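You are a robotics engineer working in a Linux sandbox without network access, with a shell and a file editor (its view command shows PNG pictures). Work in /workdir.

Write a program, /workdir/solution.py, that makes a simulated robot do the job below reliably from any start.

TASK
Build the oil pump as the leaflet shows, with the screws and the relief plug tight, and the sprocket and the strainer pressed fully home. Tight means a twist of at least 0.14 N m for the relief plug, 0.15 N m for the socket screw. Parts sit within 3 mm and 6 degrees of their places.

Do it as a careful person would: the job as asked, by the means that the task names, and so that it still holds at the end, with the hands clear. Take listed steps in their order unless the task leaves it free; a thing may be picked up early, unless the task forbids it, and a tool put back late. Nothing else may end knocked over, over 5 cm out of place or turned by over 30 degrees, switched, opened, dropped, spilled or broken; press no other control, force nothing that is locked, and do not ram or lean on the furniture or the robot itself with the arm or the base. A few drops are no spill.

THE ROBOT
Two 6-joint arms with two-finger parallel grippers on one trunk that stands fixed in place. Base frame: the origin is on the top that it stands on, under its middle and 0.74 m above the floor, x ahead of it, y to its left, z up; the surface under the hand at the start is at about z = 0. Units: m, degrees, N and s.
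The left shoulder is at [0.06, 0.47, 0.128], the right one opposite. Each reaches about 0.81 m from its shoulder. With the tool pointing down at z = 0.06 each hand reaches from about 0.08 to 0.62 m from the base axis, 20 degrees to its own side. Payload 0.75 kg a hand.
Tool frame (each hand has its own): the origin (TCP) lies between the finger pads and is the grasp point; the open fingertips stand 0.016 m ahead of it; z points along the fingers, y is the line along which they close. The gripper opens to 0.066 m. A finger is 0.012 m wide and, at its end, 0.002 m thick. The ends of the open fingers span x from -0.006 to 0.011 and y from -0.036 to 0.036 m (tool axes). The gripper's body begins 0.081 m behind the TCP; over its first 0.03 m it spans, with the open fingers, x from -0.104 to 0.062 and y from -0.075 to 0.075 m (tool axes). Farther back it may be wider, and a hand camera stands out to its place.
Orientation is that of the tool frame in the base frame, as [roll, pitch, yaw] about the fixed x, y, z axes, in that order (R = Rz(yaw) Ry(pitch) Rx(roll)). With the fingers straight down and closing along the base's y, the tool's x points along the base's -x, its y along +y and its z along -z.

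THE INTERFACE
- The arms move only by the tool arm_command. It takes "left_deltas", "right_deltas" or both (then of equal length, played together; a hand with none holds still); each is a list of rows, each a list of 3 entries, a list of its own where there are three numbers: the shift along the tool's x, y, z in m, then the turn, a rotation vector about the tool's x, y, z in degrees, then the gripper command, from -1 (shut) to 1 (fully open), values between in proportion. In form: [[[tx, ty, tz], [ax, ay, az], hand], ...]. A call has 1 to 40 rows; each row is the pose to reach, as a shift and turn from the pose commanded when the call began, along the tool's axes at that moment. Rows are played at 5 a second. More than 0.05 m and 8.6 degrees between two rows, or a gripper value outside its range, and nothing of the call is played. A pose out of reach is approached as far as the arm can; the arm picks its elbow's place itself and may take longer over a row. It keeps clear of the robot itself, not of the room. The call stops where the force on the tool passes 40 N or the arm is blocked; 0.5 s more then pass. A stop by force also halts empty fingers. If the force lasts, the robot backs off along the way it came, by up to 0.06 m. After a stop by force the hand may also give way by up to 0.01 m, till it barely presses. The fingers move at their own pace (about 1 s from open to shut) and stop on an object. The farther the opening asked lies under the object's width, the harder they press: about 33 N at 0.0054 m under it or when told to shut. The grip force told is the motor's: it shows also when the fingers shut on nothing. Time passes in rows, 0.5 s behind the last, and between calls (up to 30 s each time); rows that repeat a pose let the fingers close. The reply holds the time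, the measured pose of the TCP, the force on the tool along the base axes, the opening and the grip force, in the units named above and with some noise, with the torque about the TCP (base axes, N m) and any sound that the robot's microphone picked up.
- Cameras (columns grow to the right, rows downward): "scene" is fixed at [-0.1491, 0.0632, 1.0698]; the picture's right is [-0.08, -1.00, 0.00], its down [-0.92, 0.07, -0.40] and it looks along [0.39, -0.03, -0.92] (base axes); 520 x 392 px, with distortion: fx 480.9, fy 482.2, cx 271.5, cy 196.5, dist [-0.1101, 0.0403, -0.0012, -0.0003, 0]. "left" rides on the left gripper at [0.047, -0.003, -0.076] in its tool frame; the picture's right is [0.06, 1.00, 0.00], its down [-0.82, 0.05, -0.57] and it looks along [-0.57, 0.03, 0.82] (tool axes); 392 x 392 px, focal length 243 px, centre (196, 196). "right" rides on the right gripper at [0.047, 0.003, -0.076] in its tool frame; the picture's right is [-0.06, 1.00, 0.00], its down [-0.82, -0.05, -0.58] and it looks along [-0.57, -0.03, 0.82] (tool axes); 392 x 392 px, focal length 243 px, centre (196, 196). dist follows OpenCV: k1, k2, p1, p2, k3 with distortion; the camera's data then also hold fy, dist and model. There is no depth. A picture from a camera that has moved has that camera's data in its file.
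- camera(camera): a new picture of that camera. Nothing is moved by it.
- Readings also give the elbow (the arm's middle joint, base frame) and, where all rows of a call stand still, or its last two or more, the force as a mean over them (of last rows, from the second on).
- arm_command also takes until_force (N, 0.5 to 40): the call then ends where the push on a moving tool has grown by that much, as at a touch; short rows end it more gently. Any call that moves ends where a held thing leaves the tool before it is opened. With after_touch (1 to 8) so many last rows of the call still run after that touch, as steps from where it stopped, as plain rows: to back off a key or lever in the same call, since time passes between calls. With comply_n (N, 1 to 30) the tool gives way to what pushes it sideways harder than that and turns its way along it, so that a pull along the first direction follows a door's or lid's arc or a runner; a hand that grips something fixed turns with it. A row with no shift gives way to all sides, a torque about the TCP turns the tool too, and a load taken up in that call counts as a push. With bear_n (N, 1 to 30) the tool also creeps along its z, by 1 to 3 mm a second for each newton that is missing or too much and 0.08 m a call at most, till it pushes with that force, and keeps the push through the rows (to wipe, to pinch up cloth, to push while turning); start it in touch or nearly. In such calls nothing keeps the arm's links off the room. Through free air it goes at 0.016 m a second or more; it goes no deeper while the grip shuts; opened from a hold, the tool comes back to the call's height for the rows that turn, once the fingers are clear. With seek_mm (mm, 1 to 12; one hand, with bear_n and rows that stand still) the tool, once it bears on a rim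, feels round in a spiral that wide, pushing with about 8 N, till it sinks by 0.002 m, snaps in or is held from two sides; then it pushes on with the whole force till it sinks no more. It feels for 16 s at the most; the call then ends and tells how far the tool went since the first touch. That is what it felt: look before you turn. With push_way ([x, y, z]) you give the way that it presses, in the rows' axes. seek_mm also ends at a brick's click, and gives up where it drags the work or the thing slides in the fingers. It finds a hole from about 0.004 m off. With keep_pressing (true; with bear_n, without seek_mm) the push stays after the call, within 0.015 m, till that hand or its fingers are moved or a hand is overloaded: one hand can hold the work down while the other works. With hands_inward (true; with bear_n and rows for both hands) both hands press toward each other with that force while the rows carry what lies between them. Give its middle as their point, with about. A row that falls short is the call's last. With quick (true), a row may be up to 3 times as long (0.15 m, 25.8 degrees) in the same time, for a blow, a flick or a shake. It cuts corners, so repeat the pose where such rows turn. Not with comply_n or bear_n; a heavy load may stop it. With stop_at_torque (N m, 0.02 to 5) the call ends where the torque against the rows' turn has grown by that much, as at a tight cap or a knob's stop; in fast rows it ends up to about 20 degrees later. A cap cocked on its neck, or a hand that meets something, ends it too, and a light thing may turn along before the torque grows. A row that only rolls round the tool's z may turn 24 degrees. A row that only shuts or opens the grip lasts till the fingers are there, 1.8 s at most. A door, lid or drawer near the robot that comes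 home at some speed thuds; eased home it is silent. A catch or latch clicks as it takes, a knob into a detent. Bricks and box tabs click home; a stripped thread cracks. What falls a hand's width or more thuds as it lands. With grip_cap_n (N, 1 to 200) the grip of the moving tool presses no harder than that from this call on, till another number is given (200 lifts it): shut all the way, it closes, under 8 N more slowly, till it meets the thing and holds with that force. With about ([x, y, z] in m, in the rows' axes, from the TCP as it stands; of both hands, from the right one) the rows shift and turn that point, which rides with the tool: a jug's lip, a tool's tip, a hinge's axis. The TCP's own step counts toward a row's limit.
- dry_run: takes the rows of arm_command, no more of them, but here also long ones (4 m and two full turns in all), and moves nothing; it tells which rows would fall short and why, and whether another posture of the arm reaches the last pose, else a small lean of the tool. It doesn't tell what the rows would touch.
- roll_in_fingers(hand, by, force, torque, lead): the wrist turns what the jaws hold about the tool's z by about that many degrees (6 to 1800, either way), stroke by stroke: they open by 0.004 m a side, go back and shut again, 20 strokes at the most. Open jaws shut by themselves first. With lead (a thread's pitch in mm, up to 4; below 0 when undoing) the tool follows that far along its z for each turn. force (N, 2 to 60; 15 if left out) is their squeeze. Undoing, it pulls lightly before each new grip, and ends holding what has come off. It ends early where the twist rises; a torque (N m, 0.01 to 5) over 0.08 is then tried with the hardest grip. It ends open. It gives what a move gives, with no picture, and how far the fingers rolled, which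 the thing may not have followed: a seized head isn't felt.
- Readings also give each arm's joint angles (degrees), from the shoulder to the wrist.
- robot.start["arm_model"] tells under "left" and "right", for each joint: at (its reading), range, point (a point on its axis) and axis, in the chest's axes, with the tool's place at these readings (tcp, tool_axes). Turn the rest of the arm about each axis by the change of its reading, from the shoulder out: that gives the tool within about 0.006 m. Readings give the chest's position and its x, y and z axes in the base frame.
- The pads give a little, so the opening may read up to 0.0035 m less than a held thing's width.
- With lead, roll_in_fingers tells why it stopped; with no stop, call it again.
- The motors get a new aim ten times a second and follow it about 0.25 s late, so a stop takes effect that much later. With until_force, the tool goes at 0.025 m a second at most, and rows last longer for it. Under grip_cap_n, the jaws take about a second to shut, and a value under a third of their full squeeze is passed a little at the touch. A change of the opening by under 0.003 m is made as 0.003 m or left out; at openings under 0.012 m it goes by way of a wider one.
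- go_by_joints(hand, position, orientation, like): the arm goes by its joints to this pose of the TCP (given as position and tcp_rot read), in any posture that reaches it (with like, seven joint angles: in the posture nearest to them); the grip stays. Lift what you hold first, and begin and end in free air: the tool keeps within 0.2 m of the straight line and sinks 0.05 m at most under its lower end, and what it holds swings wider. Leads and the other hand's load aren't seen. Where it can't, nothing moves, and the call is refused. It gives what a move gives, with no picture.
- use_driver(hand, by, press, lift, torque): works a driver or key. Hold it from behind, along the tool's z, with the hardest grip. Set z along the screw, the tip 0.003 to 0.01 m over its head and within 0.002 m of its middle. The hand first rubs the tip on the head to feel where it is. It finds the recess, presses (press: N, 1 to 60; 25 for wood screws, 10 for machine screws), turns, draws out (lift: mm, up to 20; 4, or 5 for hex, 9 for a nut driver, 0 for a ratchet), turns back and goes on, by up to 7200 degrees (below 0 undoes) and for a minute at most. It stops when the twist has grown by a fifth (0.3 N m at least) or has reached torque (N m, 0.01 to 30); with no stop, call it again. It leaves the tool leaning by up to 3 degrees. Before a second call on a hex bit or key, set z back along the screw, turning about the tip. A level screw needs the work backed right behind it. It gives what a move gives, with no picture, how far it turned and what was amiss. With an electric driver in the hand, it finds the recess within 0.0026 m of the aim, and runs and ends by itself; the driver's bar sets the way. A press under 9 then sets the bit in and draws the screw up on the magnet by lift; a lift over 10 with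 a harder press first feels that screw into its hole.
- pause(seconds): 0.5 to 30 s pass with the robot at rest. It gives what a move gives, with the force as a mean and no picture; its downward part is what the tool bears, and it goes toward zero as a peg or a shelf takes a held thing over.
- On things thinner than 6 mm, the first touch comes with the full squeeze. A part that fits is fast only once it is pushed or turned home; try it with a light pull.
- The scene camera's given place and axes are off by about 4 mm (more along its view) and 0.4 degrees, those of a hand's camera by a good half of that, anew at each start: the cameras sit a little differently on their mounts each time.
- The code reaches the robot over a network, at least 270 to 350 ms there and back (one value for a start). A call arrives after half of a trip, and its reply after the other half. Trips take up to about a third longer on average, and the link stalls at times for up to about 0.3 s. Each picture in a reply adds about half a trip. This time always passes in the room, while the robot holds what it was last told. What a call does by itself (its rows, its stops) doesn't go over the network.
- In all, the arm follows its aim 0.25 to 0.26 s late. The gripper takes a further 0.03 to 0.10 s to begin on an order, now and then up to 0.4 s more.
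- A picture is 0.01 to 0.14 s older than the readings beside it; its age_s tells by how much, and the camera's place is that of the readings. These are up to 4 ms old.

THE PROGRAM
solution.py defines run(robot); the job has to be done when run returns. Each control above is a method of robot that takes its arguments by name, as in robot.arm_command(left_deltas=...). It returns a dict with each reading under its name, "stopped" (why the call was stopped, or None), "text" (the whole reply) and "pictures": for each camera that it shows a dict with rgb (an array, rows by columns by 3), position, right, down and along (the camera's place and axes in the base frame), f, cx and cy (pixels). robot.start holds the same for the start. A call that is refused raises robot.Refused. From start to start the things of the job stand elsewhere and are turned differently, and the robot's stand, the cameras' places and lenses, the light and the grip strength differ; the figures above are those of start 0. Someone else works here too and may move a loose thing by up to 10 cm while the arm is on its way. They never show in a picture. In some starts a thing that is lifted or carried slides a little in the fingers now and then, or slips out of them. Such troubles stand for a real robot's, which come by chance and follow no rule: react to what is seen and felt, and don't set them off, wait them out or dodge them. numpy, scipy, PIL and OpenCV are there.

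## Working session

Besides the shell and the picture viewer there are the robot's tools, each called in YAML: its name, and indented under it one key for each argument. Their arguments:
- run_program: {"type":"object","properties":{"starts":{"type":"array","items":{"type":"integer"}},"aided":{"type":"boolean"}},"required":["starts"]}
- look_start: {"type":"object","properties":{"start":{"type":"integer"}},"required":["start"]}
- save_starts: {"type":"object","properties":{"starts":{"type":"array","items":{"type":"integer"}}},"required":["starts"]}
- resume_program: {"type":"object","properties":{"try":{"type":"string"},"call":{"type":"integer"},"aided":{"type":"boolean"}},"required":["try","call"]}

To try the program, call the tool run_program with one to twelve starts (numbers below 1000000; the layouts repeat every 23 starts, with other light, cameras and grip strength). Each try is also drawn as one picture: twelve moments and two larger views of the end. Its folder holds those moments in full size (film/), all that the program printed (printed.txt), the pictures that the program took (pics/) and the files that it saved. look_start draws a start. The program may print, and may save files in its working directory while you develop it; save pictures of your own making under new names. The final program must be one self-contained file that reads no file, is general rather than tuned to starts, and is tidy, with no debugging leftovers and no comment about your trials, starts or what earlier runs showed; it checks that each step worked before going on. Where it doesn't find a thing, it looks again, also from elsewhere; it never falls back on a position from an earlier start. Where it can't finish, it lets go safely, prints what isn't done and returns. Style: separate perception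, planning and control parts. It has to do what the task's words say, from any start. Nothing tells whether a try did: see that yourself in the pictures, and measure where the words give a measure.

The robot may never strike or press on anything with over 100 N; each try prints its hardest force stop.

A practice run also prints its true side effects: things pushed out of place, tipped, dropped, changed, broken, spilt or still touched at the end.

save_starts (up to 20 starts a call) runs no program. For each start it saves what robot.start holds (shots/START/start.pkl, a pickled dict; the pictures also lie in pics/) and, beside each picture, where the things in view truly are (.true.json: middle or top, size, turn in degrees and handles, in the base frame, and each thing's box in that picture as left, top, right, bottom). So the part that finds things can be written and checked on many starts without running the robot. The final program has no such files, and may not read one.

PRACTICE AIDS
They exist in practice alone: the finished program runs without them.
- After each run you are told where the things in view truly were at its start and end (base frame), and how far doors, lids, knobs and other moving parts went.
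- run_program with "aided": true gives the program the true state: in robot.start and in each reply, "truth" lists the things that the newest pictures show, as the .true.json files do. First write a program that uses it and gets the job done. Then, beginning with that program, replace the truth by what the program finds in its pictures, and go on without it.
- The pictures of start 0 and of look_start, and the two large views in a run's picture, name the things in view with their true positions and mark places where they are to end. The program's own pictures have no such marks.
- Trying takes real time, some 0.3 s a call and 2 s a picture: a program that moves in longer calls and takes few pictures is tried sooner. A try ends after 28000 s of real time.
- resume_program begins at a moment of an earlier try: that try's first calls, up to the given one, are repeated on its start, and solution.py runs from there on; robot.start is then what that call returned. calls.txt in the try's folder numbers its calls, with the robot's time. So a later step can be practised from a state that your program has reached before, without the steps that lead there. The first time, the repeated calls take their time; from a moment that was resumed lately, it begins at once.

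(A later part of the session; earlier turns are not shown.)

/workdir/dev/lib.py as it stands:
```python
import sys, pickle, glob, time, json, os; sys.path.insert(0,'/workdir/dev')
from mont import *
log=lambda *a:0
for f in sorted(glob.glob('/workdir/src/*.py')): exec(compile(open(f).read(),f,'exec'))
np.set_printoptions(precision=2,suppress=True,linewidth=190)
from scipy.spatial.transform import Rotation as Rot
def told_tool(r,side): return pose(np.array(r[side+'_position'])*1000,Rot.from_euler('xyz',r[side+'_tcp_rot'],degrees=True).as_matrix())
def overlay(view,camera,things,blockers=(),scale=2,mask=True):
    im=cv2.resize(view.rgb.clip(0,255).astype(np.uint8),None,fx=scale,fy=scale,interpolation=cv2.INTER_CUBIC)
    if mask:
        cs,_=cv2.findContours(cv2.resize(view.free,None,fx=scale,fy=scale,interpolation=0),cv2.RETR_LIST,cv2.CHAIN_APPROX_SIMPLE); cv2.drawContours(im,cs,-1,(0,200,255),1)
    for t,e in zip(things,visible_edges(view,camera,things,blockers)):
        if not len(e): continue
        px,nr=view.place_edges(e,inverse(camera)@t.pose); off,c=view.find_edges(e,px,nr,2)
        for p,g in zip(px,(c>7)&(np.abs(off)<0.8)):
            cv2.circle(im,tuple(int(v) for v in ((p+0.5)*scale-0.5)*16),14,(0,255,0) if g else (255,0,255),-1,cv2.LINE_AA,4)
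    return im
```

```bash
cd /workdir; cat src/80_hand.py; cat tmp/h6.py
```

```text
# ---------------------------------------------------------------------------------------------------------
# Control: what one hand can do
# ---------------------------------------------------------------------------------------------------------

class Hand:
    """One arm with its camera, and the part that it holds."""

    def __init__(self, robot, arm, bench):
        self.arm, self.bench, self.side = arm, bench, arm.side
        self.eye, self.planner = Eye(robot, self.arm), Planner(self.arm, bench)
        self.held = self.grasp = self.plan = None

    def look(self, *loose, without=None):
        """Finds where the hand truly is, and where the given things are."""
        self.check_hold()
        view, bench = self.eye.shoot(), self.bench
        things = [t for t in bench.landmarks() if t not in loose and t is not without] + list(loose)
        blockers = [bench.key] + [p for p in bench.standing() if p not in things]
        if self.held:
            blockers.append(Thing("held", self.held.shape, self.arm.tool() @ self.grasp))
        before = self.arm.tool()  #DEV
        fit = self.eye.fix(view, things, loose, blockers)
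        dev_look(self, fit, before, things, loose)  #DEV
        return view, fit

    def grips(self, width):
        return abs(self.arm.opening - width) < 4

    def check_hold(self):
        if self.held and not self.grips(self.plan.width):
            raise Trouble(f"the {self.held.name} has slipped out of the fingers")

    def travel(self, goal, opening=None):
        if opening:
            self.arm.asked_opening = min(opening, Arm.FULL_OPENING)
        load = apply(self.grasp, self.held.shape.corners()[::3]) if self.held else np.zeros((0, 3))
        self.arm.follow(*self.planner.route(goal, load))

    def go_to_see(self, point, distance, turn=0, yaw=None):
        """Brings the camera before a point, facing along a yaw or turned from the arm; tells whether there is a way to."""
        yaw = self.planner.bearing_of(point) + turn if yaw is None else yaw
        for viewpoint in itertools.islice(self.planner.views(point, self.eye.mount, distance, yaw), 2):
            with contextlib.suppress(NoWay):
                self.travel(viewpoint, Arm.FULL_OPENING)
                return True
        return False

    def rise(self, height, stride=12.0, free=True):
        self.arm.move(shifted(self.arm.tool(), UP * height), stride, free)

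    def back_off(self):
        """Gets clear after a trouble, and notes a part that is gone from the fingers."""
        arm, part = self.arm, self.held
        arm.relax()
        if not (part and self.grips(self.plan.width)) and arm.asked_opening == 0:
            arm.grip(arm.opening + 8)
        if arm.stop == Arm.OUT_OF_REACH and arm.tool()[2, 3] > 70:
            arm.move(shifted(arm.tool(), 25 * self.planner.away_from_trunk(arm.tool()[:3, 3])), free=False)
        tool = arm.tool()
        way_up = [joints for z, joints in self.planner.column(tool, arm.joints) if z < min(tool[2, 3] + 90, 200)]
        if part and arm.asked_opening:
            self.lose()
        if way_up[1:]:
            arm.follow(way_up[1:], stride=8.0, free=False)

    def lose(self):
        """Notes where a part that has left the fingers is to be expected."""
        part, bench = self.held, self.bench
        self.let_go(LOST)
        foot = apply(inverse(bench.place_of(part, part.mouths[0])), part.pose[:3, 3])
        if np.hypot(*foot[:2]) < (6 if part.lead else 2) and foot[2] < 0:
            self.note_placed(part)
        else:
            part.pose = flat_pose(*apply(part.pose, part.middle)[:2])

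    # Finding parts

    def scan(self, part, view, around, reach=Sweep.REACH):
        """Searches a view for an upright part near a place, and notes the others that show; tells whether it is there."""
        bench, camera, area = self.bench, self.eye.camera()[0], around[:2] + np.outer((-1, 1), (reach, reach))
        seen = False
        for other in bench.loose():
            found = spot(view, camera, other.shape, area, other.symmetry, bench.fixtures(), 3)
            dev_scan(other, found, other is part)  #DEV
            if found and found[0][0] > (0.45 if other is part else 0.65):
                other.pose = nearest_look_alike(found[0][1], other.pose, other.symmetry)
                seen |= other is part
        return seen

    def hunt(self, part, view, around):
        """Searches a view for a part that may lie any way, and looks closely at what may be it; tells whether it is."""
        search, before = Search(self.bench, part), part.pose
        search.add(view, self.eye.camera()[0])
        rough = [T for score, T in search.poses_near(around, Sweep.REACH, 2.2)
                 if score > 0.4 and part.sweep.failures_at(apply(T, part.middle)) < 2]
        middles = np.array([apply(T, part.middle) for T in rough]).reshape(-1, 3)
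        for index in best_apart(middles, -np.arange(len(middles)), 25, 2):
            search, part.pose = Search(self.bench, part), rough[index]
            for turn in (-50, 50, 0):
                if self.go_to_see(middles[index], 150, turn + 25 * part.sweep.failures_at(middles[index])):
                    search.add(self.look()[0], self.eye.camera()[0])
            found = search.sure_pose_near(middles[index]) if len(search.plain_views) > 1 else None
            if getattr(search, "found", 0): dev_hunt(self, part, search, (0, rough[index]), *search.found[0])  #DEV
            if found is not None:
                part.pose, part.where = found, ASTRAY
                return True
            part.sweep.dead_ends.append(middles[index])
        part.pose = before
        return False

    def refine(self, part):
        """Looks again at an upright part that is about to be taken; tells whether it is still there."""
        part.information = information_of([4, 4, 0.2, 0.1, 0.1, 3])
        fit = self.look(part)[1]
        if fit and fit.share(part) > 0.4:
            part.pose = fit.pose_of(part)
        return fit and fit.share(part) > 0.4

    # Taking parts and putting them down

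    @staticmethod
    def overhang(T, part, tool):
        """How far a part at this pose reaches up over the fingertips."""
        return apply(T, part.shape.corners())[:, 2].max() - apply(tool, FINGERTIP)[2]

    def pick(self, part, plan):
        """Takes a part as planned; gives False if it isn't where it was."""
        arm, planned, hold = self.arm, part.pose, plan.hold
        over = self.overhang(part.pose, part, part.pose @ hold)
        self.travel(shifted(part.pose @ hold, UP * (over + 40)), plan.width + plan.spare)
        fixes = []
        if part.where != LOOSE:
            fixes.append(self.look()[1])
        elif not self.scan(part, self.look()[0], part.pose[:3, 3], 110) or np.abs(difference(part.pose, planned)).max() > 12:
            return False
        arm.move(shifted(part.pose @ hold, UP * (over + 4)))
        if part.where not in (LOOSE, ASTRAY) or tilt_of(part.pose) > 3:
            fixes.append(self.look()[1])
        elif not self.refine(part) and part.where == LOOSE:
            return False
        if part.where == SEATED and not any(fixes):
            raise Trouble(f"the tray of the {part.name} doesn't show")
        if arm.line_up(shifted(part.pose @ hold, UP * over), FINGERTIP, (1, 7), 2.0, 2.0) > 4:
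            raise Trouble(f"the fingers don't get over the {part.name}")
        arm.move(shifted(part.pose @ hold, UP * 0.3), 6.0, free=part.where != ASTRAY)
        if arm.line_up(part.pose @ hold, FINGERTIP, (-0.7, 0.9 if plan.turn is not None else 2.5), 0.7, 1.0, 5) > 3:
            raise Trouble(f"the fingers don't get round the {part.name}")
        self.close_on(part, plan)
        return True

    def close_on(self, part, plan):
        """Shuts the fingers on a part and lifts it clear."""
        arm = self.arm
        before = inverse(arm.tool()) @ part.pose  #DEV
        arm.grip(0, grip_cap_n=part.squeeze)
        log("  gripped", part.name, arm.opening, "moved", difference(inverse(arm.tool()) @ part.pose, before))  #DEV
        if not self.grips(plan.width):
            raise Trouble(f"the fingers have missed the {part.name}")
        self.grasp = inverse(arm.tool()) @ part.pose
        self.grasp[1, 3] -= apply(self.grasp, apply(plan.hold, FINGERTIP))[1]
        depth = part.mouths[0] - part.pose[2, 3] if part.where == STUCK else 0
        self.held, self.plan, part.where, part.sweep = part, plan, HELD, None
        arm.relax()
        self.expect_new_load()
        self.rise(16 + max(depth - 10, 0), 5.0, free=False)
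        self.rise(25)
        dev_lifted(self)  #DEV

    def expect_new_load(self):
        self.arm.friction.expect_change(0.1)
        self.arm.calibration.expect_change()

    def let_go(self, where):
        part, self.held = self.held, None
        part.pose, part.where = self.arm.tool() @ self.grasp, where
        self.expect_new_load()

    def release(self, where, spare):
        """Opens the fingers and rises clear of the part."""
        part = self.held
        self.check_hold()
        self.let_go(where)
        self.arm.grip(self.arm.opening + spare)
        self.rise(self.overhang(part.pose, part, self.arm.tool()) + 30, 8.0)

    def put_down(self):
        """Sets the held part down on a free spot of the bench or, with no way to one, on what is under it."""
        part, arm, tilt = self.held, self.arm, self.plan.tilt
        tool = self.planner.free_spot(part, self.grasp, self.plan.width, tilt)[1]
        try:
            if tool is None:
                raise NoWay
            self.travel(shifted(tool, UP * 25))
        except NoWay:
            tool = self.planner.lowered(arm.tool(), apply(self.grasp, part.shape.corners()))
        self.look()
        arm.move(shifted(tool, UP * 7), 6.0)
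        arm.line_up(tool, FINGERTIP, (5, 9), 2.0, 2.0, 3)
        arm.press_on(shifted(tool, -2 * UP), 1, apply(self.grasp, part.middle))
        dev_down(self, tool)  #DEV
        arm.ease()
        self.release(LOST if part.seat or tilt % 180 else LOOSE, SPARE_OPENING)
        part.pose = flat_pose(*apply(part.pose, part.middle)[:2], 0, yaw_of(part.pose))

    # Fitting a held part

    def check_grasp(self, view, large_only=False):
        """Refines the part's place in the fingers; a large part shows also whether it has slid down in them."""
        part, options = self.held, []
        to_hold = lever(self.grasp[:3, :3] @ part.hold)
        information = to_hold.T @ information_of([0.6, 0.15, 0.4, 0.5, 0.7, 3.0 if part.period else 0.3]) @ to_hold
        for slide in (0, 2.5, 5, 7.5):
            thing = Thing(part.name, part.shape, self.grasp @ pose(-slide * UP))
            thing.information = information
            fit = Fit(view, self.eye.mount, [thing], None, [thing]).run((5, 4, 3, 2, 2) if slide else (8, 6, 4, 3, 2, 2))
            if not slide or fit.count() > 45:
                options.append((fit.count() - (6 + 2 * slide if slide else 0), fit, thing))
        _, fit, thing = max(options, key=lambda option: option[0])
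        dev_grasp(self, fit, thing)  #DEV
        if fit.share() > 0.45 and fit.count() > (45 if large_only else 12):
            self.grasp = fit.pose_of(thing)

    def depth_under(self, height):
        return height - apply(inverse(self.bench.body.pose), (self.arm.tool() @ self.grasp)[:3, 3])[2]

    def tool_for(self, height):
        return self.bench.place_of(self.held, height, self.plan.turn) @ inverse(self.grasp)

    def insert(self):
        """Carries the held part to its place, brings it in and lets go."""
        part = self.held
        self.arm.sounds.clear()
        self.travel(self.tool_for(part.mouths[0] + 25))
        self.check_grasp(self.look()[0])
        for mouth in part.mouths:
            self.enter(mouth)
        self.lower()
        self.release(PLACED, 7)
        self.note_placed(part)

    def note_placed(self, part):
        turn = self.bench.turn_of(part.pose)
        part.pose, part.where = self.bench.place_of(part, part.let_go if part.lead else part.home, turn), PLACED

    def enter(self, mouth):
        """Brings the part's foot in at a mouth: past the chamfer if that is the shaft's, just onto it if a thread's."""
        arm, part = self.arm, self.held
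        depth = 4.2 if mouth == SHAFT_TOP else 2.2
        for attempt in range(4):
            if mouth == part.mouths[0] or attempt:
                arm.move(self.tool_for(mouth + 3), 6.0, free=not attempt)
            else:
                arm.sink(self.tool_for(mouth + 3))
            view = self.look()[0]
            if mouth == part.mouths[0]:
                self.check_grasp(view, large_only=True)  # the hole's rim would pass for the foot of a small part
            if self.depth_under(mouth) < -12:
                break
            foot = apply(self.grasp, (*part.hold[:2], 0))
            for _ in range(3):
                if arm.line_up(self.tool_for(mouth), foot, (1.2, 4), 0.35, 0.5 if part.period else 3.0) < 1.1:
                    break
            at_thread = mouth - part.let_go < depth
            arm.dip(foot, (3.0 if at_thread else max(5.5, depth + 2.5)) - self.depth_under(mouth))
            dev_depth(self, "dipped", mouth)  #DEV
            if at_thread:
                return
            if abs(self.depth_under(mouth) - 0.3) > 0.9 and self.depth_under(mouth) < depth:
                arm.dip(foot, max(7.0, depth + 4) - self.depth_under(mouth))
                dev_depth(self, "dipped again", mouth)  #DEV
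            if self.depth_under(mouth) >= depth:
                return
            arm.bear(6, seek=3)
            dev_depth(self, "sought", mouth)  #DEV
            aside = (apply(arm.tool(), foot) - apply(self.tool_for(mouth), foot))[:2]
            if self.depth_under(mouth) >= 4.2 and np.hypot(*aside) < 5.5:
                return
            if part.hold[2] > part.width:  # a slender part may have swung in the fingers and is to be taken afresh
                self.plan = replace(self.plan, turn=None)
                break
        raise Trouble(f"the {part.name} doesn't go in")

    def lower(self):
        """Takes a part that has entered down to where it is let go; a thread is set on with a light push."""
        arm, part = self.arm, self.held
        target, foot = self.tool_for(part.let_go), self.grasp[:3, 3]
        arm.sink(target)
        dev_depth(self, "lowered", part.let_go)  #DEV
        for force in (4, 8, 13, 18, 22) if part.push else (4, 8):
            if -self.depth_under(part.let_go) < (0.3 if part.push or part.lead else 1.5) or arm.has_heard("snap"):
                break
            arm.press_on(target, force, foot)
            dev_depth(self, f"pressed {force}", part.let_go)  #DEV
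        arm.ease()
        if self.depth_under(part.mouths[-1] - 3 if part.push else part.let_go + 7.5) < 0:
            raise Trouble(f"the {part.name} sticks")

    # Checking a part in its place

    def measure(self, part):
        """How much higher than expected a part shows in its place, or None if it doesn't show; notes its turn."""
        view, bench, fits = self.look(without=part)[0], self.bench, []
        camera, others = self.eye.camera()[0], [t for t in bench.landmarks() if t is not part]
        for rise in np.arange(0, part.mouths[0] + 3 - part.pose[2, 3], 4):
            thing = Thing(part.name, part.shape, shifted(part.pose, UP * rise), (0.3, 0.3, 2.0, 0.3, 0.3, 4.0))
            fit = Fit(view, camera, [thing], None, [thing], others).run((5, 3, 2, 2))
            fits.append((fit.count() / max(fit.expected[part.name], 25), fit.pose_of(thing)))
        share, seen = max(fits, key=lambda item: item[0])
        log("  measured", part.name, [(round(s, 2), round(float(T[2, 3] - part.pose[2, 3]), 1)) for s, T in fits][:8], truth_of(part, seen))  #DEV
        if share < 0.45:
            return None
        part.pose = flat_pose(*part.pose[:3, 3], yaw_of(seen))
        return seen[2, 3] - part.pose[2, 3]

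    def measure_from_round_about(self, part):
        """Measures a part from other sides, till it shows."""
        point = apply(part.pose, UP * part.height)
        for turn in (0, 60, -60):
            if self.go_to_see(point, 140, turn):
                if (rise := self.measure(part)) is not None:
                    return rise
        return None

    def press_home(self, part, rise):
        """Presses a part that stands too high by about the rise; gives how far above their end the fingertips stay."""
        arm, (opening, height) = self.arm, part.pressed_at
        point = apply(self.bench.place_of(part, height, self.bench.turn_of(part.pose)), (*part.hold[:2], 0))
        tool = self.planner.upright_over(point, opening, part)
        rise = max(part.home + part.height + rise - height, 0)
        self.travel(shifted(tool, UP * (rise + 30)))
        arm.grip(opening, grip_cap_n=200)
        self.look(without=part)
        arm.move(shifted(tool, UP * (rise + 8)), 6.0)
        arm.line_up(shifted(tool, UP * rise), FINGERTIP, (5, 9), 0.6, 3.0, 5)
        arm.sounds.clear()
        for force in (6, 14, 22, 27, 31, 35) if part.push else (5,):
            arm.press_on(tool, force, FINGERTIP)
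            log("  tips", force, difference(arm.tool(), tool), "F", arm.force, arm.has_heard("snap"))  #DEV
            left = arm.tool()[2, 3] - tool[2, 3]
            if arm.has_heard("snap") or left < (part.leeway if force >= part.push else -3):
                break
        arm.ease()
        arm.move(shifted(tool, UP * (rise + 30)), 8.0)
        return left


class Turner:
    """Runs a threaded part down and tightens it with the fingers of one hand."""

    def __init__(self, hand, part, spare=4.5):
        self.hand, self.arm, self.bench, self.part = hand, hand.arm, hand.bench, part
        self.opening = part.width * (1.16 if part.grasp_period else 1) + spare
        self.first, self.room = hand.planner.stroke(part, self.grip_point(part.home), self.opening)

    def grip_point(self, height):
        return self.bench.place_of(self.part, max(height, self.part.home) + self.part.turned_at)[:3, 3]

    def stroke(self):
        """The tool's pose at the start of a stroke, with the fingers on flats if there are any, and its angle."""
        part, period = self.part, self.part.grasp_period
        start = pose(self.grip_point(part.pose[2, 3] - 0.5) + FINGERTIP, self.first[:3, :3])
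        if not period:
            return start, self.room
        ahead = (yaw_of(start @ pose(R=pointing_down(0))) + 90 - yaw_of(part.pose) + 5) % period - 5
        return start @ flat_pose(0, 0, 0, ahead), (self.room - ahead) // period * period

    def come_down(self, start, over=13.0):
        """Goes up clear of the head, turns back there, and comes down round it."""
        hand, arm = self.hand, self.arm
        arm.grip(self.opening)
        if arm.tool()[2, 3] < start[2, 3] + over - 3:
            hand.rise(start[2, 3] + over + 1 - arm.tool()[2, 3], 6.0, free=False)
        arm.follow([hand.planner.joints_at(shifted(start, UP * over))])
        hand.look()
        arm.move(start, 6.0)

    def take_head(self, start, afresh):
        for _ in range(3):
            if afresh:
                self.come_down(start)
            if self.arm.line_up(start, FINGERTIP, (-0.5, 0.5), 0.7, 3.0, 5) < 2:
                self.arm.grip(0, grip_cap_n=200)
                if self.hand.grips(self.part.width):
                    return
            afresh = True
        raise Trouble(f"the fingers don't get hold of the {self.part.name}")

    def hover(self):
        self.hand.travel(shifted(self.stroke()[0], UP * 45), self.opening)

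    def straighten(self, crosswise):
        """Pinches the head and rocks it under a light push, so that a part that leans finds its thread.

        Tells whether the head is there.
        """
        hand, arm, part, pivot = self.hand, self.arm, self.part, pose(FINGERTIP + 11 * UP)
        turn, rise = min((part.grasp_period or 90) * crosswise, self.room), UP * (part.let_go - part.pose[2, 3])
        tool = shifted(self.stroke()[0] @ flat_pose(0, 0, 0, turn), rise - 5 * UP)
        self.hover()
        self.come_down(tool, 19)
        arm.grip(0, grip_cap_n=15)
        if there := hand.grips(part.width):
            part.pose = shifted(part.pose, rise)
            with contextlib.suppress(Trouble):  # a head that is held by its edge may leave the fingers
                for lean in (0, 7, 15, 5, -5, -15, -6, 0):
                    arm.press(shifted(tool @ pivot @ pose(R=rotation((0, lean, 0))) @ inverse(pivot), -UP), 2, FINGERTIP)
                    log("  rocked", lean, arm.opening, truth_of(part, part.pose))  #DEV
                arm.ease()
        arm.grip(self.opening)
        hand.rise(45)
        return there

    def wind_up(self, room):
        """Turns on in small steps till the part is well over tight; gives the twist that it has borne."""
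        arm, twists, best, gripped = self.arm, [0.0], 0.0, self.arm.tool()
        for _ in range(int(min(room, 70) / 4.5)):
            walked = np.linalg.norm(difference(arm.tool(), gripped)[:2])
            if best > self.part.tight + 0.1 or walked > 4 or not arm.roll(4.5):
                break
            twists.append(arm.twist)
            best = max(best, np.mean(twists[-2:]))
        log("     wound", np.array(twists[1:]), "open", arm.opening, "walked", (inverse(arm.tool()) @ gripped)[:3, 3])  #DEV
        arm.relax()
        return best

    def run(self):
        """Gives the twist that the part is tightened with."""
        hand, arm, part, twists = self.hand, self.arm, self.part, [0.0]
        self.hover()
        hand.look()
        seated, afresh = part.pose[2, 3] <= part.home, True
        for _ in range(int(360 * ((part.pose[2, 3] - part.home) / part.lead + 3) / max(self.room - 60, 60)) + 6):
            start, span = self.stroke()
            self.take_head(start @ flat_pose(-2 * (seated and not part.grasp_period), 0), afresh)
            before = arm.joints @ arm.chain.clockwise
            if seated:
                twists.append(self.wind_up(span))
                seated, afresh = max(twists) > 0.12, True
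            else:
                seated = afresh = not arm.roll(span, stop_at_torque=0.1)
            turned = arm.joints @ arm.chain.clockwise - before
            height = max(part.pose[2, 3] - turned / 360 * part.lead, part.home)
            part.pose = self.bench.place_of(part, height, self.bench.turn_of(part.pose) - turned)
            log("  stroke", turned, "open", arm.opening, "twist", arm.twist, "z", height)  #DEV
            arm.grip(self.opening)
            if max(twists) > part.tight + 0.1 - 0.012 * np.sum(np.array(twists) > 0.12) or len(twists) > 6:
                break
            if not afresh:
                arm.roll(-turned)
                log("  back", arm.twist)  #DEV
        hand.rise(45)
        return max(twists)


exec(open('/workdir/dev/hunt.py').read())
from multiprocessing import Pool
def one(a):
    run,k=a.split(':')
    for i,(h,bench,part,s,pl) in enumerate(hunts(run)):
        if i!=int(k): continue
        t0=time.time(); f=s.poses_near(apply(h['rough'],part.middle),24,1.5,leaning=True); T=s.right_way_round(f[0][1])
        t=min(h['truth'],key=lambda t:np.linalg.norm(np.array(t['centre'])*1000-apply(h['shift']@T,part.middle)))
        txt=f"{a} {part.name} true {t['tilt']} err {np.linalg.norm(np.array(t['centre'])*1000-apply(h['shift']@T,part.middle)):.1f} {time.time()-t0:.0f}s "+' '.join(f"{sc:.2f}/{tilt_of(T):.0f}/{np.degrees(np.arctan2(T[1,2],T[0,2]))%360:.0f}(f{s.filled(s.patch,T):.2f},m{s.shown(s.marks,T,60):.2f})" for sc,T in f[:5])
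        s.outline=s.marks; cr=crops(s,T,int(os.environ.get("S",80))); cr+= [np.zeros_like(cr[0])]*(3-len(cr)); return txt,np.hstack(cr)
with Pool(2) as p: res=p.map(one,sys.argv[1:],1)
for t,_ in res: print(t)
ims=[i for _,i in res]; C=int(os.environ.get("C",3)); ims+=[np.zeros_like(ims[0])]*(-len(ims)%C)
Image.fromarray(np.vstack([np.hstack(ims[k:k+C]) for k in range(0,len(ims),C)])).save('tmp/a.png')
```

```bash
cd /workdir; cat dev/hunt.py; S=130 C=2 OMP_NUM_THREADS=1 timeout 500 python tmp/h6.py 067_start164:24 067_start166:36 067_start166:37 067_start166:7 067_start162:2 067_start162:3
```

```text
exec(open('/workdir/dev/lib.py').read())
from PIL import Image
def hunts(run):
    st=pickle.load(open(f'runs/{run}/rec.pkl','rb'))[0]
    class R: start=st
    for h in pickle.load(open(f'runs/{run}/hunts.pkl','rb')):
        bench=Bench([(60,470,0),(60,-470,0)]); th=dict(h['things'])
        for t in bench.fixtures()+bench.parts: t.pose=th.get(t.name)
        part=bench.part(h['name']); s=Search(bench,part)
        for pic,cam,M,op in h['pics']:
            v=View(pic); v.free=1-v.silhouette(fingers_shape(op),inverse(M),3); s.add(v,cam)
        part.pose,part.where=h['T'],ASTRAY
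        yield h,bench,part,s,[Planner(Arm(R,side),bench) for side in ('left','right')]
def crops(s,T,size=110,strange=False):
    out=[]
    for v,cam in (s.strange_views if strange else s.plain_views):
        if strange: v=copy.copy(v); v.rgb=np.where(v.free[...,None]>0,v.rgb*2.5,(0,0,120))
        im=overlay(v,cam,[Thing('x',s.outline,T)],s.things,scale=2,mask=False); x,y=np.int32(v.project(apply(inverse(cam)@T,s.part.middle))*2).clip(0,780)
        out.append(np.pad(im,((size,size),(size,size),(0,0)))[y:y+2*size,x:x+2*size])
    return out
067_start164:24 strainer true 10 err 15.9 21s 0.72/180/58(f0.09,m0.45) 0.72/0/151(f0.50,m0.40) 0.71/0/130(f0.50,m0.39) 0.67/180/244(f0.24,m0.43) 0.67/177/153(f0.05,m0.54)
067_start166:36 strainer true 10 err 16.0 21s 0.91/180/75(f0.03,m0.57) 0.89/180/87(f0.21,m0.56) 0.83/180/18(f0.26,m0.53) 0.81/172/345(f0.14,m0.55) 0.80/180/80(f0.34,m0.50)
067_start166:37 strainer true 8 err 11.0 21s 0.97/180/280(f0.12,m0.61) 0.92/180/312(f0.20,m0.59) 0.85/180/10(f0.26,m0.53) 0.84/177/308(f0.12,m0.59) 0.84/180/258(f0.12,m0.52)
067_start166:7 relief piston true 37 err 5.4 3s 0.39/0/73(f-0.04,m0.46) 0.38/0/113(f-0.04,m0.45) 0.37/90/246(f0.24,m0.23) 0.36/0/97(f-0.07,m0.42) 0.36/90/67(f0.24,m0.25)
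067_start162:2 drive gear true 104 err 1.6 7s 0.54/90/296(f0.43,m0.16) 0.45/90/296(f0.43,m0.13) 0.43/90/304(f0.34,m0.15) 0.37/90/309(f0.29,m0.11) 0.37/0/219(f0.27,m0.15)
067_start162:3 drive gear true 104 err 1.1 7s 0.49/90/293(f0.39,m0.15) 0.46/90/306(f0.35,m0.16) 0.34/100/299(f0.40,m0.19) 0.32/90/116(f0.26,m0.08) 0.32/90/114(f0.26,m0.07)
```

```bash
cd /workdir; cat src/30_things.py | sed -n 1,192p
```

```text
# ---------------------------------------------------------------------------------------------------------
# The things of the job, each in its own frame: origin under its middle, z up
# ---------------------------------------------------------------------------------------------------------

PLATE_TOP, BODY_TOP, POCKET_FLOOR, COLLAR_TOP, TRAY_TOP = 8.0, 51.5, 27.0, 63.5, 14.7
SHAFT_AT, IDLER_AT, STRAINER_AT, RELIEF_AT = (0, 16), (0, -16), (0, 78), (0, -78)
DOWELS_AT = [(-31, 16), (31, -16)]
SCREWS_AT = [(29, 45), (-29, -45), (-29, 45), (29, -45)]


def body_shape():
    """The pump body on its blue plate."""
    s = Shape().prism(rectangle(70, 115), 0, PLATE_TOP).painted().prism(rectangle(42, 58, 12.3), PLATE_TOP, POCKET_FLOOR)
    s.edge(rectangle(69.8, 114.7), 0, BLUE, 1, 3.0).edge(rectangle(69.8, 114.7), PLATE_TOP, BLUE, 1, 3.0, shows=FAR_SIDE)
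    for x in (-58, 58):
        for y in (-103, 103):
            s.cylinder(x, y, 7.2, PLATE_TOP, 15.5).ring(x, y, 8.3, 9.0, BLUE, -1, 16)
    flank = np.vstack([[(19, -58)], arc(29.7, -45.7, 12.3, 270, 360), arc(29.7, 45.7, 12.3, 0, 90), [(19, 58)]])
    lobe = np.vstack([[(16, 58)], arc(0, 78, 16, 0, 180), [(-16, 58)]])
    for side in (1, -1):
        s.prism(flank * side, PLATE_TOP, BODY_TOP - 1).prism(rectangle(19, 11, y=47) * side, PLATE_TOP, BODY_TOP - 1)
        s.prism(lobe * side, PLATE_TOP, BODY_TOP).edge(lobe * side, PLATE_TOP, BLUE, -1, 3.0)
        s.edge(flank * side, BODY_TOP, BRIGHT, 1).edge(flank * side, PLATE_TOP, BLUE, -1, 3.0)
        s.edge(arc(*SHAFT_AT, 19.9, -25, 205) * side, BODY_TOP, BRIGHT, -1)
    for x, y in SCREWS_AT + DOWELS_AT:
        s.hole(x, y, 4.05, BODY_TOP, 16)
    s.edge(lobe, BODY_TOP, BRIGHT, 1).hole(*STRAINER_AT, 8.45, BODY_TOP, 24)
    s.cylinder(*RELIEF_AT, 15, BODY_TOP, COLLAR_TOP).ring(*RELIEF_AT, 15.1, COLLAR_TOP, BRIGHT, 1, 30)
    return s


def tray_shape(half_width):
    s = Shape().prism(rectangle(90, half_width), 0, 3.6).prism(rectangle(70, half_width), 0, TRAY_TOP).painted()
    s.edge(rectangle(90, half_width), 0, RED, 1, 2.5)
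    for side in (1, -1):
        end = np.array([(72, -half_width), (90, -half_width), (90, half_width), (72, half_width)])
        s.edge(end * side, 3.6, RED, 1, 2.5, shows=FAR_SIDE)
        s.edge(np.array([(67, half_width), (-67, half_width)]) * side, TRAY_TOP, RED, 1, 2.5, shows=FAR_SIDE)
        s.cylinder(80 * side, 0, 7.2, 0, 11).ring(80 * side, 0, 8.3, 4.6, RED, -1)
    return s


def rod_shape(length):
    s = Shape().turned((5, 0), (6, 1), (6, length - 1.2), (4.8, length))
    return s.ring(0, 0, 5.95, length - 1.4, BRIGHT, 1).ring(0, 0, 5.9, 0.7, ANY, 0)


def with_teeth(shape, z):
    outline = toothed(9, [(11.95, 2.8), (15.5, 2.7), (18.3, 1.4)])
    return shape.cylinder(0, 0, 17, z, z + 24).edge(outline, z + 23.8, BRIGHT, 1, count=135)


def pin_shape():
    return rod_shape(37).wall(0, 0, 5.9, 3, 35, ANY, 0)


def drive_gear_shape():
    return with_teeth(rod_shape(92).wall(0, 0, 5.9, 50, 88, ANY, 0), 13)


def idler_gear_shape():
    return with_teeth(Shape(), 0).hole(0, 0, 5.95, 23.6)


def idler_gear_marks():
    s, outline = Shape().cylinder(0, 0, 18.3, 0, 23.6), toothed(9, [(11.95, 2.8), (15.5, 2.7), (18.6, 1.4)])
    for z in (-0.6, 23.6):
        s.edge(outline, z, ANY, 0, count=63).hole(0, 0, 5.95, z, 30)
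    return s.ribs(outline[np.linalg.norm(outline, axis=1) > 18], 1, 23, 14)


def dowel_shape():
    s = Shape().turned((3, 0), (4, 1.1), (4, 22.9), (3, 24)).wall(0, 0, 3.9, 3, 22, ANY, 0)
    return s.ring(0, 0, 3.6, 22.9, ANY, 0, 16, shows=FAR_SIDE).ring(0, 0, 3.9, 0.7, ANY, 0, 16)


def piston_shape():
    s = Shape().cylinder(0, 0, 7, 0, 22).ring(0, 0, 7.1, 21.3, BRIGHT, 1).ring(0, 0, 7, 0.5, ANY, 0)
    return s.ring(0, 0, 7, 5.2, ANY, 0).ring(0, 0, 7, 7.3, ANY, 0)


def spring_shape():
    return Shape().cylinder(0, 0, 6, 0, 21).ring(0, 0, 5.9, 20.5, GREEN, 1, shows=FAR_SIDE).wall(0, 0, 6.1, 12, 20, GREEN, 1)


def plug_shape():
    head = arc(0, 0, 13.8, count=7)
    s = Shape().cylinder(0, 0, 7, 0, 6).ring(0, 0, 7, 0.3, ANY, 0)
    return s.prism(head, 6, 19).edge(head, 18.9, BRIGHT, 1, count=48)


def plug_marks():
    head = arc(0, 0, 13.8, count=7)
    s = Shape().cylinder(0, 0, 7, 0, 6).prism(head, 6, 19).ring(0, 0, 6.7, -0.6, ANY, 0, 80).ribs(head[1:], 7, 18, 9)
    return s.edge(head, 18.9, ANY, 0, count=60).edge(head, 6, ANY, 0, count=60)


def cover_shape():
    rib = np.array([(-3.1, 2), (-3.1, -41), (3.1, -41), (3.1, 2)])
    s = Shape().prism(rectangle(42, 58, 12), 0, 9.2).edge(rectangle(41.9, 57.6, 11.9), 9.2, BRIGHT, 1, count=150)
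    for x, y in SCREWS_AT:
        s.hole(x, y, 4.5, 9.2, 16)
    for x, y in DOWELS_AT:
        s.hole(x, y, 4.3, 9.2, 16)
    s.cylinder(*SHAFT_AT, 13.6, 9.2, 26.7).ring(*SHAFT_AT, 13.6, 26.6, BRIGHT, 1, 30).hole(*SHAFT_AT, 6.2, 26.6)
    return s.prism(rib, 9.2, 18.3).edge(rib, 18.3, BRIGHT, 1, count=30).edge(rib, 9.2, BRIGHT, -1, count=30)


def screw_shape():
    s = Shape().turned((3.2, 0), (3.9, 0.8), (3.9, 20)).turned((6.5, 20), (6.5, 27.4), (5.9, 28))
    return s.ring(0, 0, 3.9, 0.7, ANY, 0, 16).ring(0, 0, 6.5, 27.5, BRIGHT, 1).hole(0, 0, 3.1, 27.5, 12)


def seal_shape():
    return Shape().cylinder(0, 0, 12, 0, 9).ring(0, 0, 12.3, 6.5, RED, 1, 30).ring(0, 0, 5.9, 6.5, RED, -1)


def sprocket_shape():
    s, teeth = Shape().cylinder(0, 0, 24, 0, 6), toothed(18, [(23.3, 3.1), (25.6, 2.1), (27.4, 0.9)])
    s.edge(teeth, 5.7, ANY, 0, count=108, shows=FAR_SIDE).edge(teeth, 0.3, ANY, 0, count=108, shows=NEAR_SIDE)
    return s.cylinder(0, 0, 12.8, 6, 18).ring(0, 0, 12.8, 17.6, BRIGHT, 1, shows=NEAR_SIDE).hole(0, 0, 6.05, 17.6)


def strainer_shape():
    s = Shape().turned((7, 0), (8, 1), (8, 58)).turned((11, 14), (11, 16)).turned((8, 54), (25, 67.7), (25, 80))
    s.wall(0, 0, 7.9, 22, 52, ANY, 0).ring(0, 0, 11, 15.6, BRIGHT, 1)
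    return s.ring(0, 0, 25.1, 80, BRIGHT, 1, 48).ring(0, 0, 25, 67.8, ANY, 0, 48)


def strainer_marks():
    s = strainer_shape().wall(0, 0, 25, 69, 79, ANY, 0).ring(0, 0, 8, 53.8, ANY, 0)
    return s.ring(0, 0, 8, 5.3, ANY, 0).ring(0, 0, 8, 7.5, ANY, 0)


def key_shape():
    return Shape().cylinder(0, 0, 5, 0, 106).prism(rectangle(9, 40), 104, 125)


def leaflet_shape():
    """The leaflet on its stand, from the middle of its lower edge, leaning back along x."""
    s = Shape().hull([(x, y, z) for x, z in ((0, 0), (147, 266), (195, 0)) for y in (-210, 210)])
    for side in (1, -1):
        s.line((0, 210 * side, 0), (147, 210 * side, 266), (0, side, 0), BRIGHT, 1, 40)
    s.line((0, -210, 0), (0, 210, 0), (-1, 0, 0), BRIGHT, 1, 60)
    return s.line((147, -210, 266), (147, 210, 266), unit(np.array([147, 0, 266])), BRIGHT, 1, 40)


def trunk_shape(shoulders, girth):
    """The robot's mast, and the feet of its arms with this radius over their plates."""
    s = Shape().cylinder(0, 0, 55, 0, 80).cylinder(0, 0, 35, 0, 900)
    for x, y, _ in shoulders:
        s.cylinder(x, y, 97, 0, 12).cylinder(x, y, girth, 0, 195)
    return s


FINGER_SECTIONS = np.array([(16, 3.5, 0, 2.2), (14, 7.8, 0.2, 3.6), (-18, 15, 3.4, 17), (-46, 27, 6.5, 24),
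                            (-56, 28, 7, 29), (-81, 24, 7, 29)])
FINGERTIP = np.array([0.0, 0.0, 16.0])
GRIPPER_BOXES = [((-22, -78, -115), (22, 78, -81)), ((-120, -22, -150), (-60, 22, -100)),
                 ((38, -14, -90), (62, 14, -70)), ((-35, -35, -230), (35, 35, -120))]


def gripper_points(opening):
    """Points all over the fingers and the gripper's body, in the tool's frame."""
    depths = np.r_[16, 14:-82:-6]
    half, inner, outer = (np.interp(-depths, -FINGER_SECTIONS[:, 0], FINGER_SECTIONS[:, k]) for k in (1, 2, 3))
    fingers = [np.c_[half * across, side * (opening / 2 + face), depths]
               for across in (-1, -0.5, 0, 0.5, 1) for face in (inner, outer) for side in (1, -1)]
    return np.vstack(fingers + [box_surface(low, high, 14) for low, high in GRIPPER_BOXES])


def fingers_shape(opening):
    """The fingers in the tool's frame."""
    s = Shape()
    for side in (1, -1):
        for first, last in ((0, 2), (2, 3), (3, 5)):
            s.hull([(x, side * (opening / 2 + y), z) for z, half, inner, outer in FINGER_SECTIONS[first:last + 1]
                    for x in (-half, half) for y in (inner, outer)])
    return s


def finger_edges(opening):
    """The edges of the fingers that the hand's camera sees."""
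    s = Shape()
    for side in (1, -1):
        for a, b, outward, count in (((7.73, 3.44, 14), (14.31, 16.93, -18), (1, 0, 0.3), 40),
                                     ((-3.13, 0.26, 14), (-20.89, 5.19, -35), (0, -side, 0), 50),
                                     ((2.2, 0.08, 16.23), (-2.2, 0.08, 16.23), (0, -side, 0), 8)):
            s.line(*(np.array([a, b]) + (0, opening / 2, 0)) * (1, side, 1), outward, BRIGHT, -1, count)
    return s
```

View /workdir/tmp/a.png

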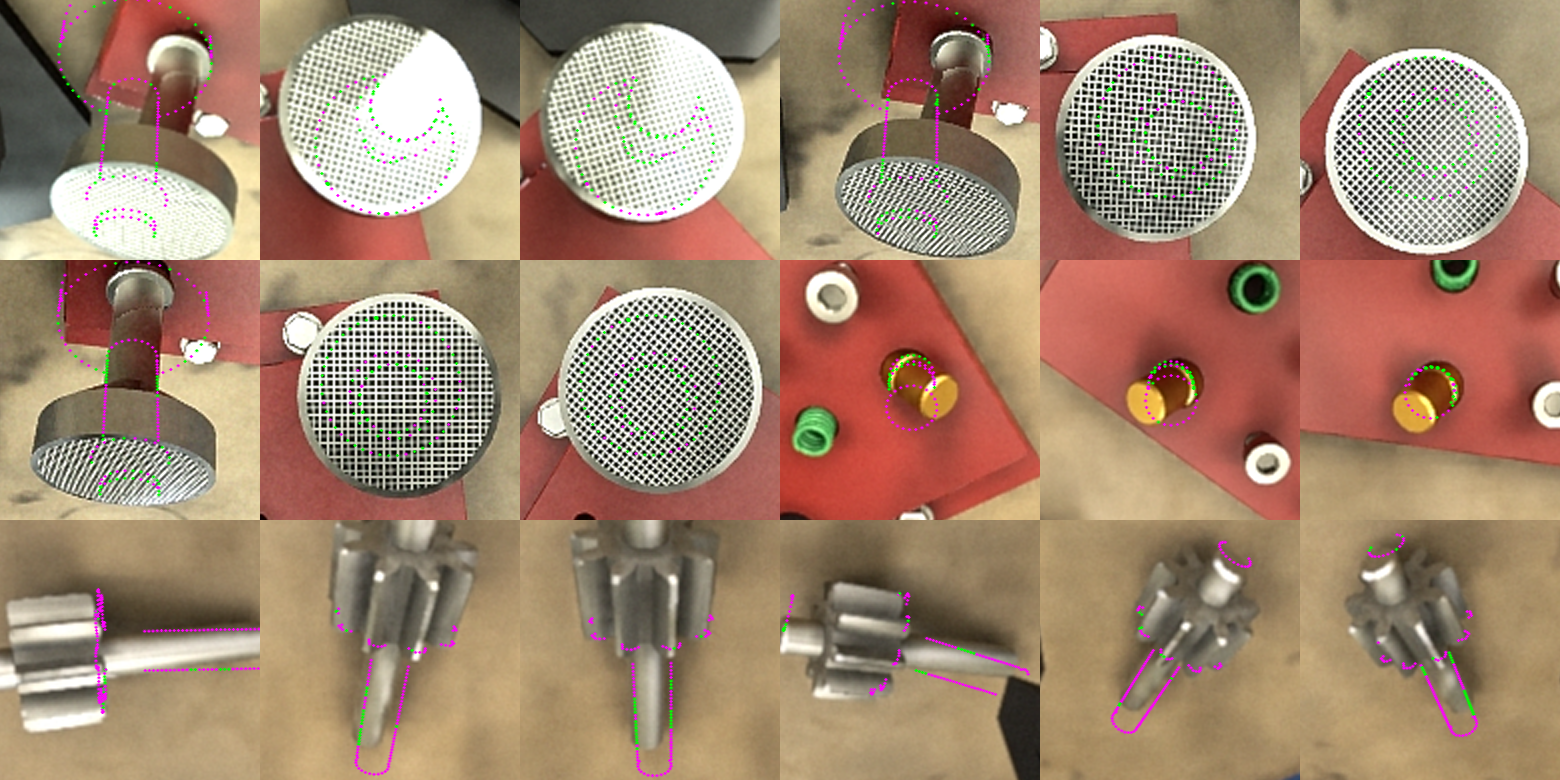

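```bash
cd /workdir; cat src/45_fit.py
```

```text
class Thing:
    """A shape, where it is believed to be, and how well that is known (an information matrix of its pose)."""

    def __init__(self, name, shape, at=None, spread=None):
        self.name, self.shape = name, shape
        self.pose = np.eye(4) if at is None else at
        self.information = None if spread is None else information_of(spread)


def information_of(spread):
    return np.diag(1.0 / np.asarray(spread, float) ** 2)


def visible_edges(view, camera, things, blockers=()):
    """The edge samples of each thing, in its own frame, that this camera pose can see."""
    eye, found = camera[:3, 3], []
    for thing in things:
        local_eye = apply(inverse(thing.pose), eye)
        edges = thing.shape.edges_from(local_eye)
        points = apply(inverse(camera) @ thing.pose, edges[:, :3])
        shows = ((local_eye - edges[:, :3]) * edges[:, 6:9]).sum(1) * edges[:, 11] <= 0
        found.append(edges[view.is_free(view.project(points)) & (points[:, 2] > 20) & shows])
    probes = np.vstack([apply(t.pose, e[:, :3] + 0.7 * e[:, 6:9] + 0.5 * UP) for t, e in zip(things, found)])
    seen = np.ones(len(probes), bool)
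    for thing in [*things, *blockers]:
        back = inverse(thing.pose)
        seen[seen] = ~thing.shape.hides(apply(back, eye), apply(back, probes[seen]))
    return [e[keep] for e, keep in zip(found, np.split(seen, np.cumsum([len(e) for e in found])[:-1]))]


class Fit:
    """Moves the camera, some things, or both, till their edges lie on those of the picture."""

    EDGE_NOISE = 0.8
    MIN_CONTRAST = 7.0

    def __init__(self, view, camera, things, camera_information=None, moving=(), blockers=()):
        self.view, self.camera, self.blockers = view, camera, blockers
        self.things = [Thing(t.name, t.shape, t.pose) for t in things]
        self.moving = [things.index(t) for t in moving]
        self.priors = [(t.pose, t.information) for t in moving]
        self.priors.append((camera, information_of([1e-4] * 6) if camera_information is None else camera_information))
        self.bloom = 0.0
        self.covariance, self.matched, self.expected = None, {}, {}

    def run(self, reaches, camera=None):
        """Searches within each reach in turn, from the believed camera pose or from the given one."""
        edges, self.camera = None, self.camera if camera is None else camera
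        for turn, reach in enumerate(reaches):
            if edges is None or turn == len(reaches) // 2:
                edges = visible_edges(self.view, self.camera, self.things, self.blockers)
            self.improve(edges, reach)
        return self

    def improve(self, edges, reach):
        size = 6 * len(self.priors) + 1
        rows, offsets, weights = [np.zeros((0, size))], [[]], [[]]
        for index, (thing, own) in enumerate(zip(self.things, edges)):
            self.expected[thing.name], self.matched[thing.name] = len(own), 0
            if not len(own):
                continue
            in_camera = inverse(self.camera) @ thing.pose
            pixels, normals = self.view.place_edges(own, in_camera)
            swell = own[:, 10] * (own[:, 9] == BRIGHT)
            offset, contrast = self.view.find_edges(own, pixels + normals * (self.bloom * swell)[:, None], normals, reach)
            seen = apply(in_camera, own[:, :3])
            pull = np.c_[normals, -(normals * seen[:, :2]).sum(1) / seen[:, 2]] * self.view.focal[0] / seen[:, 2:]
            pull, points = pull @ self.camera[:3, :3].T, apply(thing.pose, own[:, :3])
            J = np.zeros((len(own), size))
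            J[:, -7:-1] = -np.c_[pull, np.radians(np.cross(points - self.camera[:3, 3], pull))]
            J[:, -1] = swell
            if index in self.moving:
                k = 6 * self.moving.index(index)
                J[:, k:k + 6] = np.c_[pull, np.radians(np.cross(points - thing.pose[:3, 3], pull))]
            strong = contrast > self.MIN_CONTRAST
            self.matched[thing.name] = int((strong & (np.abs(offset) < 0.8)).sum())
            rows.append(J)
            offsets.append(offset)
            weights.append(strong * np.minimum(contrast / 30, 1))
        self.solve(np.vstack(rows), np.concatenate(offsets), np.concatenate(weights) / self.EDGE_NOISE ** 2, reach)

    def solve(self, J, offsets, weights, reach):
        poses = [self.things[i].pose for i in self.moving] + [self.camera]
        prior, pull = np.zeros((J.shape[1],) * 2), np.zeros(J.shape[1])
        for k, (now, (before, information)) in enumerate(zip(poses, self.priors)):
            block = slice(6 * k, 6 * k + 6)
            prior[block, block], pull[block] = information, information @ difference(before, now)
        prior[-1, -1] = 1 / 0.15 ** 2
        pull[-1] = -prior[-1, -1] * self.bloom
        step = np.zeros(J.shape[1])
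        for scale in (1.0, 0.5, 0.3, 0.25):
            w = weights / (1 + ((offsets - J @ step) / max(scale * reach, 0.45)) ** 2)
            H = prior + J.T @ (J * w[:, None])
            step = np.linalg.solve(H, pull + J.T @ (w * offsets))
        for k, index in enumerate(self.moving):
            self.things[index].pose = nudged(poses[k], step[6 * k:6 * k + 6])
        self.camera, self.bloom = nudged(self.camera, step[-7:-1]), self.bloom + step[-1]
        self.covariance = np.linalg.inv(H)

    def share(self, *things):
        """Which part of the edges that should show was found, of the given things or of all."""
        names = [t.name for t in things or self.things]
        return sum(self.matched[n] for n in names) / max(sum(self.expected[n] for n in names), 1)

    def count(self):
        return sum(self.matched.values())

    def pose_of(self, thing):
        return next(t.pose for t in self.things if t.name == thing.name)

    def covariance_of(self, thing):
        k = 6 * [self.things[i].name for i in self.moving].index(thing.name)
        return self.covariance[k:k + 6, k:k + 6]


class Evidence:
    """The blurred slopes of a picture, for scoring many placements of edges at once."""

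    def __init__(self, view, blur):
        soft = cv2.GaussianBlur(view.rgb, (0, 0), blur)
        channels = np.concatenate([soft @ view.MIX.T.astype(np.float32), soft.mean(2, keepdims=True)], axis=2)
        slopes = np.stack(np.gradient(channels, axis=(1, 0)), -1) * view.free[..., None, None] * (blur / 12)
        slopes[[0, -1]] = slopes[:, [0, -1]] = 0
        self.view, self.slopes = view, slopes.reshape(-1, 2)

    def score(self, edges, points, tangents, outwards):
        """How well each placement shows; points are placements by samples by 3, all in the camera's frame."""
        view = self.view
        x, y, z = np.moveaxis(points.astype(np.float32), -1, 0)
        x, y = x / np.maximum(z, 1), y / np.maximum(z, 1)
        column = np.int32((x * float(view.focal[0]) + float(view.centre[0] + 0.5)).clip(0, view.width - 1))
        row = np.int32((y * float(view.focal[1]) + float(view.centre[1] + 0.5)).clip(0, view.height - 1))
        slope = self.slopes[(row * view.width + column) * (ANY + 1) + edges[:, 9].astype(np.int32)]
        (tx, ty, tz), (ox, oy, oz) = np.float32(tangents.T), np.float32(outwards.T)
        nx, ny = ty - y * tz, x * tz - tx
        drop = (slope[..., 0] * nx + slope[..., 1] * ny) / np.hypot(nx, ny).clip(1e-6)
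        drop *= -np.sign(nx * (ox - x * oz) + ny * (oy - y * oz))
        drop = np.where(edges[:, 10] == 0, np.abs(drop), drop * np.float32(edges[:, 10]))
        return np.tanh(np.maximum(drop, 0)).mean(-1)


def best_apart(candidates, scores, distance, count):
    """Indices of the best candidates that differ from each other by more than the distance."""
    scores, chosen = scores.astype(float), []
    while len(chosen) < count and np.isfinite(scores).any():
        chosen.append(int(scores.argmax()))
        scores[np.abs(candidates - candidates[chosen[-1]]).max(1) <= distance] = -np.inf
    return chosen


def some_of(rows, count):
    return rows[np.linspace(0, len(rows) - 1, min(count, len(rows))).astype(int)]


def edges_in(frame, edges):
    """Edge samples in another frame."""
    return np.c_[apply(frame, edges[:, :3]), edges[:, 3:6] @ frame[:3, :3].T, edges[:, 6:9] @ frame[:3, :3].T, edges[:, 9:]]


def likely_turns(view, camera, things, span, count):
    """Camera poses, turned by up to span from the given one, from which the things' edges show best."""
    seen = zip(things, visible_edges(view, camera, things))
    edges = some_of(np.vstack([edges_in(inverse(camera) @ t.pose, e) for t, e in seen]), 200)
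    if len(edges) < 30:
        return []
    pan, roll = np.arange(-span, span + 0.1, 0.7), np.arange(-0.7 * span, 0.7 * span + 0.1, 1.4)
    turns = np.array([(a, b, c) for a in pan for b in pan for c in roll])
    matrices = np.array([rotation(t) for t in turns])
    scores = Evidence(view, 2.5).score(edges, edges[:, :3] @ matrices, edges[:, 3:6], edges[:, 6:9])
    return [camera @ pose(R=matrices[i]) for i in best_apart(turns, scores, 1.5, count)]


def resting(shape, tilt, turn):
    """The pose of a shape that rests on a level place at the origin, leaning by tilt toward the heading of turn."""
    R = rotation((0, 0, turn)) @ rotation((0, tilt, 0))
    middle = R[:, 2] * shape.corners()[:, 2].max() / 2
    return pose((-middle[0], -middle[1], -(shape.corners() @ R[2]).min()), R)


def grid_over(area, grain):
    """Points of the bench, from the lowest x and y of an area to its highest."""
    return np.stack(np.meshgrid(*(np.arange(a, b, grain) for a, b in zip(*area)), [0.0]), -1).reshape(-1, 3)


def in_sight(view, camera, places, blockers):
    near_free = cv2.dilate(view.free, np.ones((41, 41)))
    pixels = view.project(apply(inverse(camera), places)).clip(0, (view.width - 1, view.height - 1))
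    seen = near_free[tuple(np.int32(pixels).T[::-1])] > 0
    for thing in blockers:
        back = inverse(thing.pose)
        seen[seen] = ~thing.shape.hides(apply(back, camera[:3, 3]), apply(back, places[seen] + UP))
    return seen


def likely_poses(shots, shape, places, rests, grain, count):
    """Of all the rests at all the places, the poses in which the shape's edges show best in the views together."""
    scores = np.zeros((len(rests), len(places)))
    for view, camera in shots:
        back, distance = inverse(camera), np.linalg.norm(camera[:3, 3] - places.mean(0))
        evidence = Evidence(view, max(0.8, 0.55 * grain * view.focal[0] / distance))
        tiles = np.unique((places - places.min(0)) // (0.5 * min(distance, 600)), axis=0, return_inverse=True)[1].ravel()
        for tile, (k, rest) in itertools.product(range(tiles.max() + 1), enumerate(rests)):
            eye = apply(inverse(shifted(rest, places[tiles == tile].mean(0))), camera[:3, 3])
            edges = shape.edges_from(eye)
            edges = edges[((eye - edges[:, :3]) * edges[:, 6:9]).sum(1) * edges[:, 11] <= 0]
            edges = some_of(edges[~shape.hides(eye, edges[:, :3] + 0.7 * edges[:, 6:9] + 0.5 * UP)], 56)
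            edges = edges_in(pose(R=back[:3, :3]) @ rest, edges)
            points = apply(back, places[tiles == tile])[:, None] + edges[:, :3]
            scores[k, tiles == tile] += evidence.score(edges, points, edges[:, 3:6], edges[:, 6:9])
    best = np.argsort(-scores.ravel())[:5000]
    rest, place = np.divmod(best, len(places))
    chosen = best_apart(np.c_[places[place, :2] / grain, rest], scores.ravel()[best], 2.5, count)
    return [shifted(rests[rest[i]], places[place[i]]) for i in chosen]


def spot(view, camera, shape, area, span, blockers=(), count=5):
    """Where a shape may stand on the bench: (share of its edges found, pose) for the likeliest places, best first.

    The area is its lowest and its highest x and y; the shape is tried in turns over the span, around zero.
    """
    radius = np.linalg.norm(shape.corners()[:, :2], axis=1).max()
    pixel = np.linalg.norm(camera[:3, 3] - (*np.mean(area, axis=0), 0)) / view.focal[0]
    grain = max(1.3 * pixel, 1.5, 0.65 * np.sqrt(radius))
    places, step = grid_over(area, grain), np.degrees(1.8 * grain / radius)
    places = places[in_sight(view, camera, places, blockers)]
    turns = (np.arange(int(span / step) + 1) + 0.5) * span / (int(span / step) + 1) - span / 2
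    rests, found = [flat_pose(0, 0, 0, turn) for turn in turns], []
    for start in likely_poses([(view, camera)], shape, places, rests, grain, count) if len(places) else []:
        thing = Thing("sought", shape, start, (grain, grain, 0.2, 0.1, 0.1, step))
        fit = Fit(view, camera, [thing], None, [thing], blockers).run((max(3, 1.5 * grain / pixel), 3, 2, 2))
        found.append((fit.count() / max(fit.expected["sought"], 0.35 * len(shape.samples)), fit.pose_of(thing)))
    return sorted(found, key=lambda item: -item[0])
```

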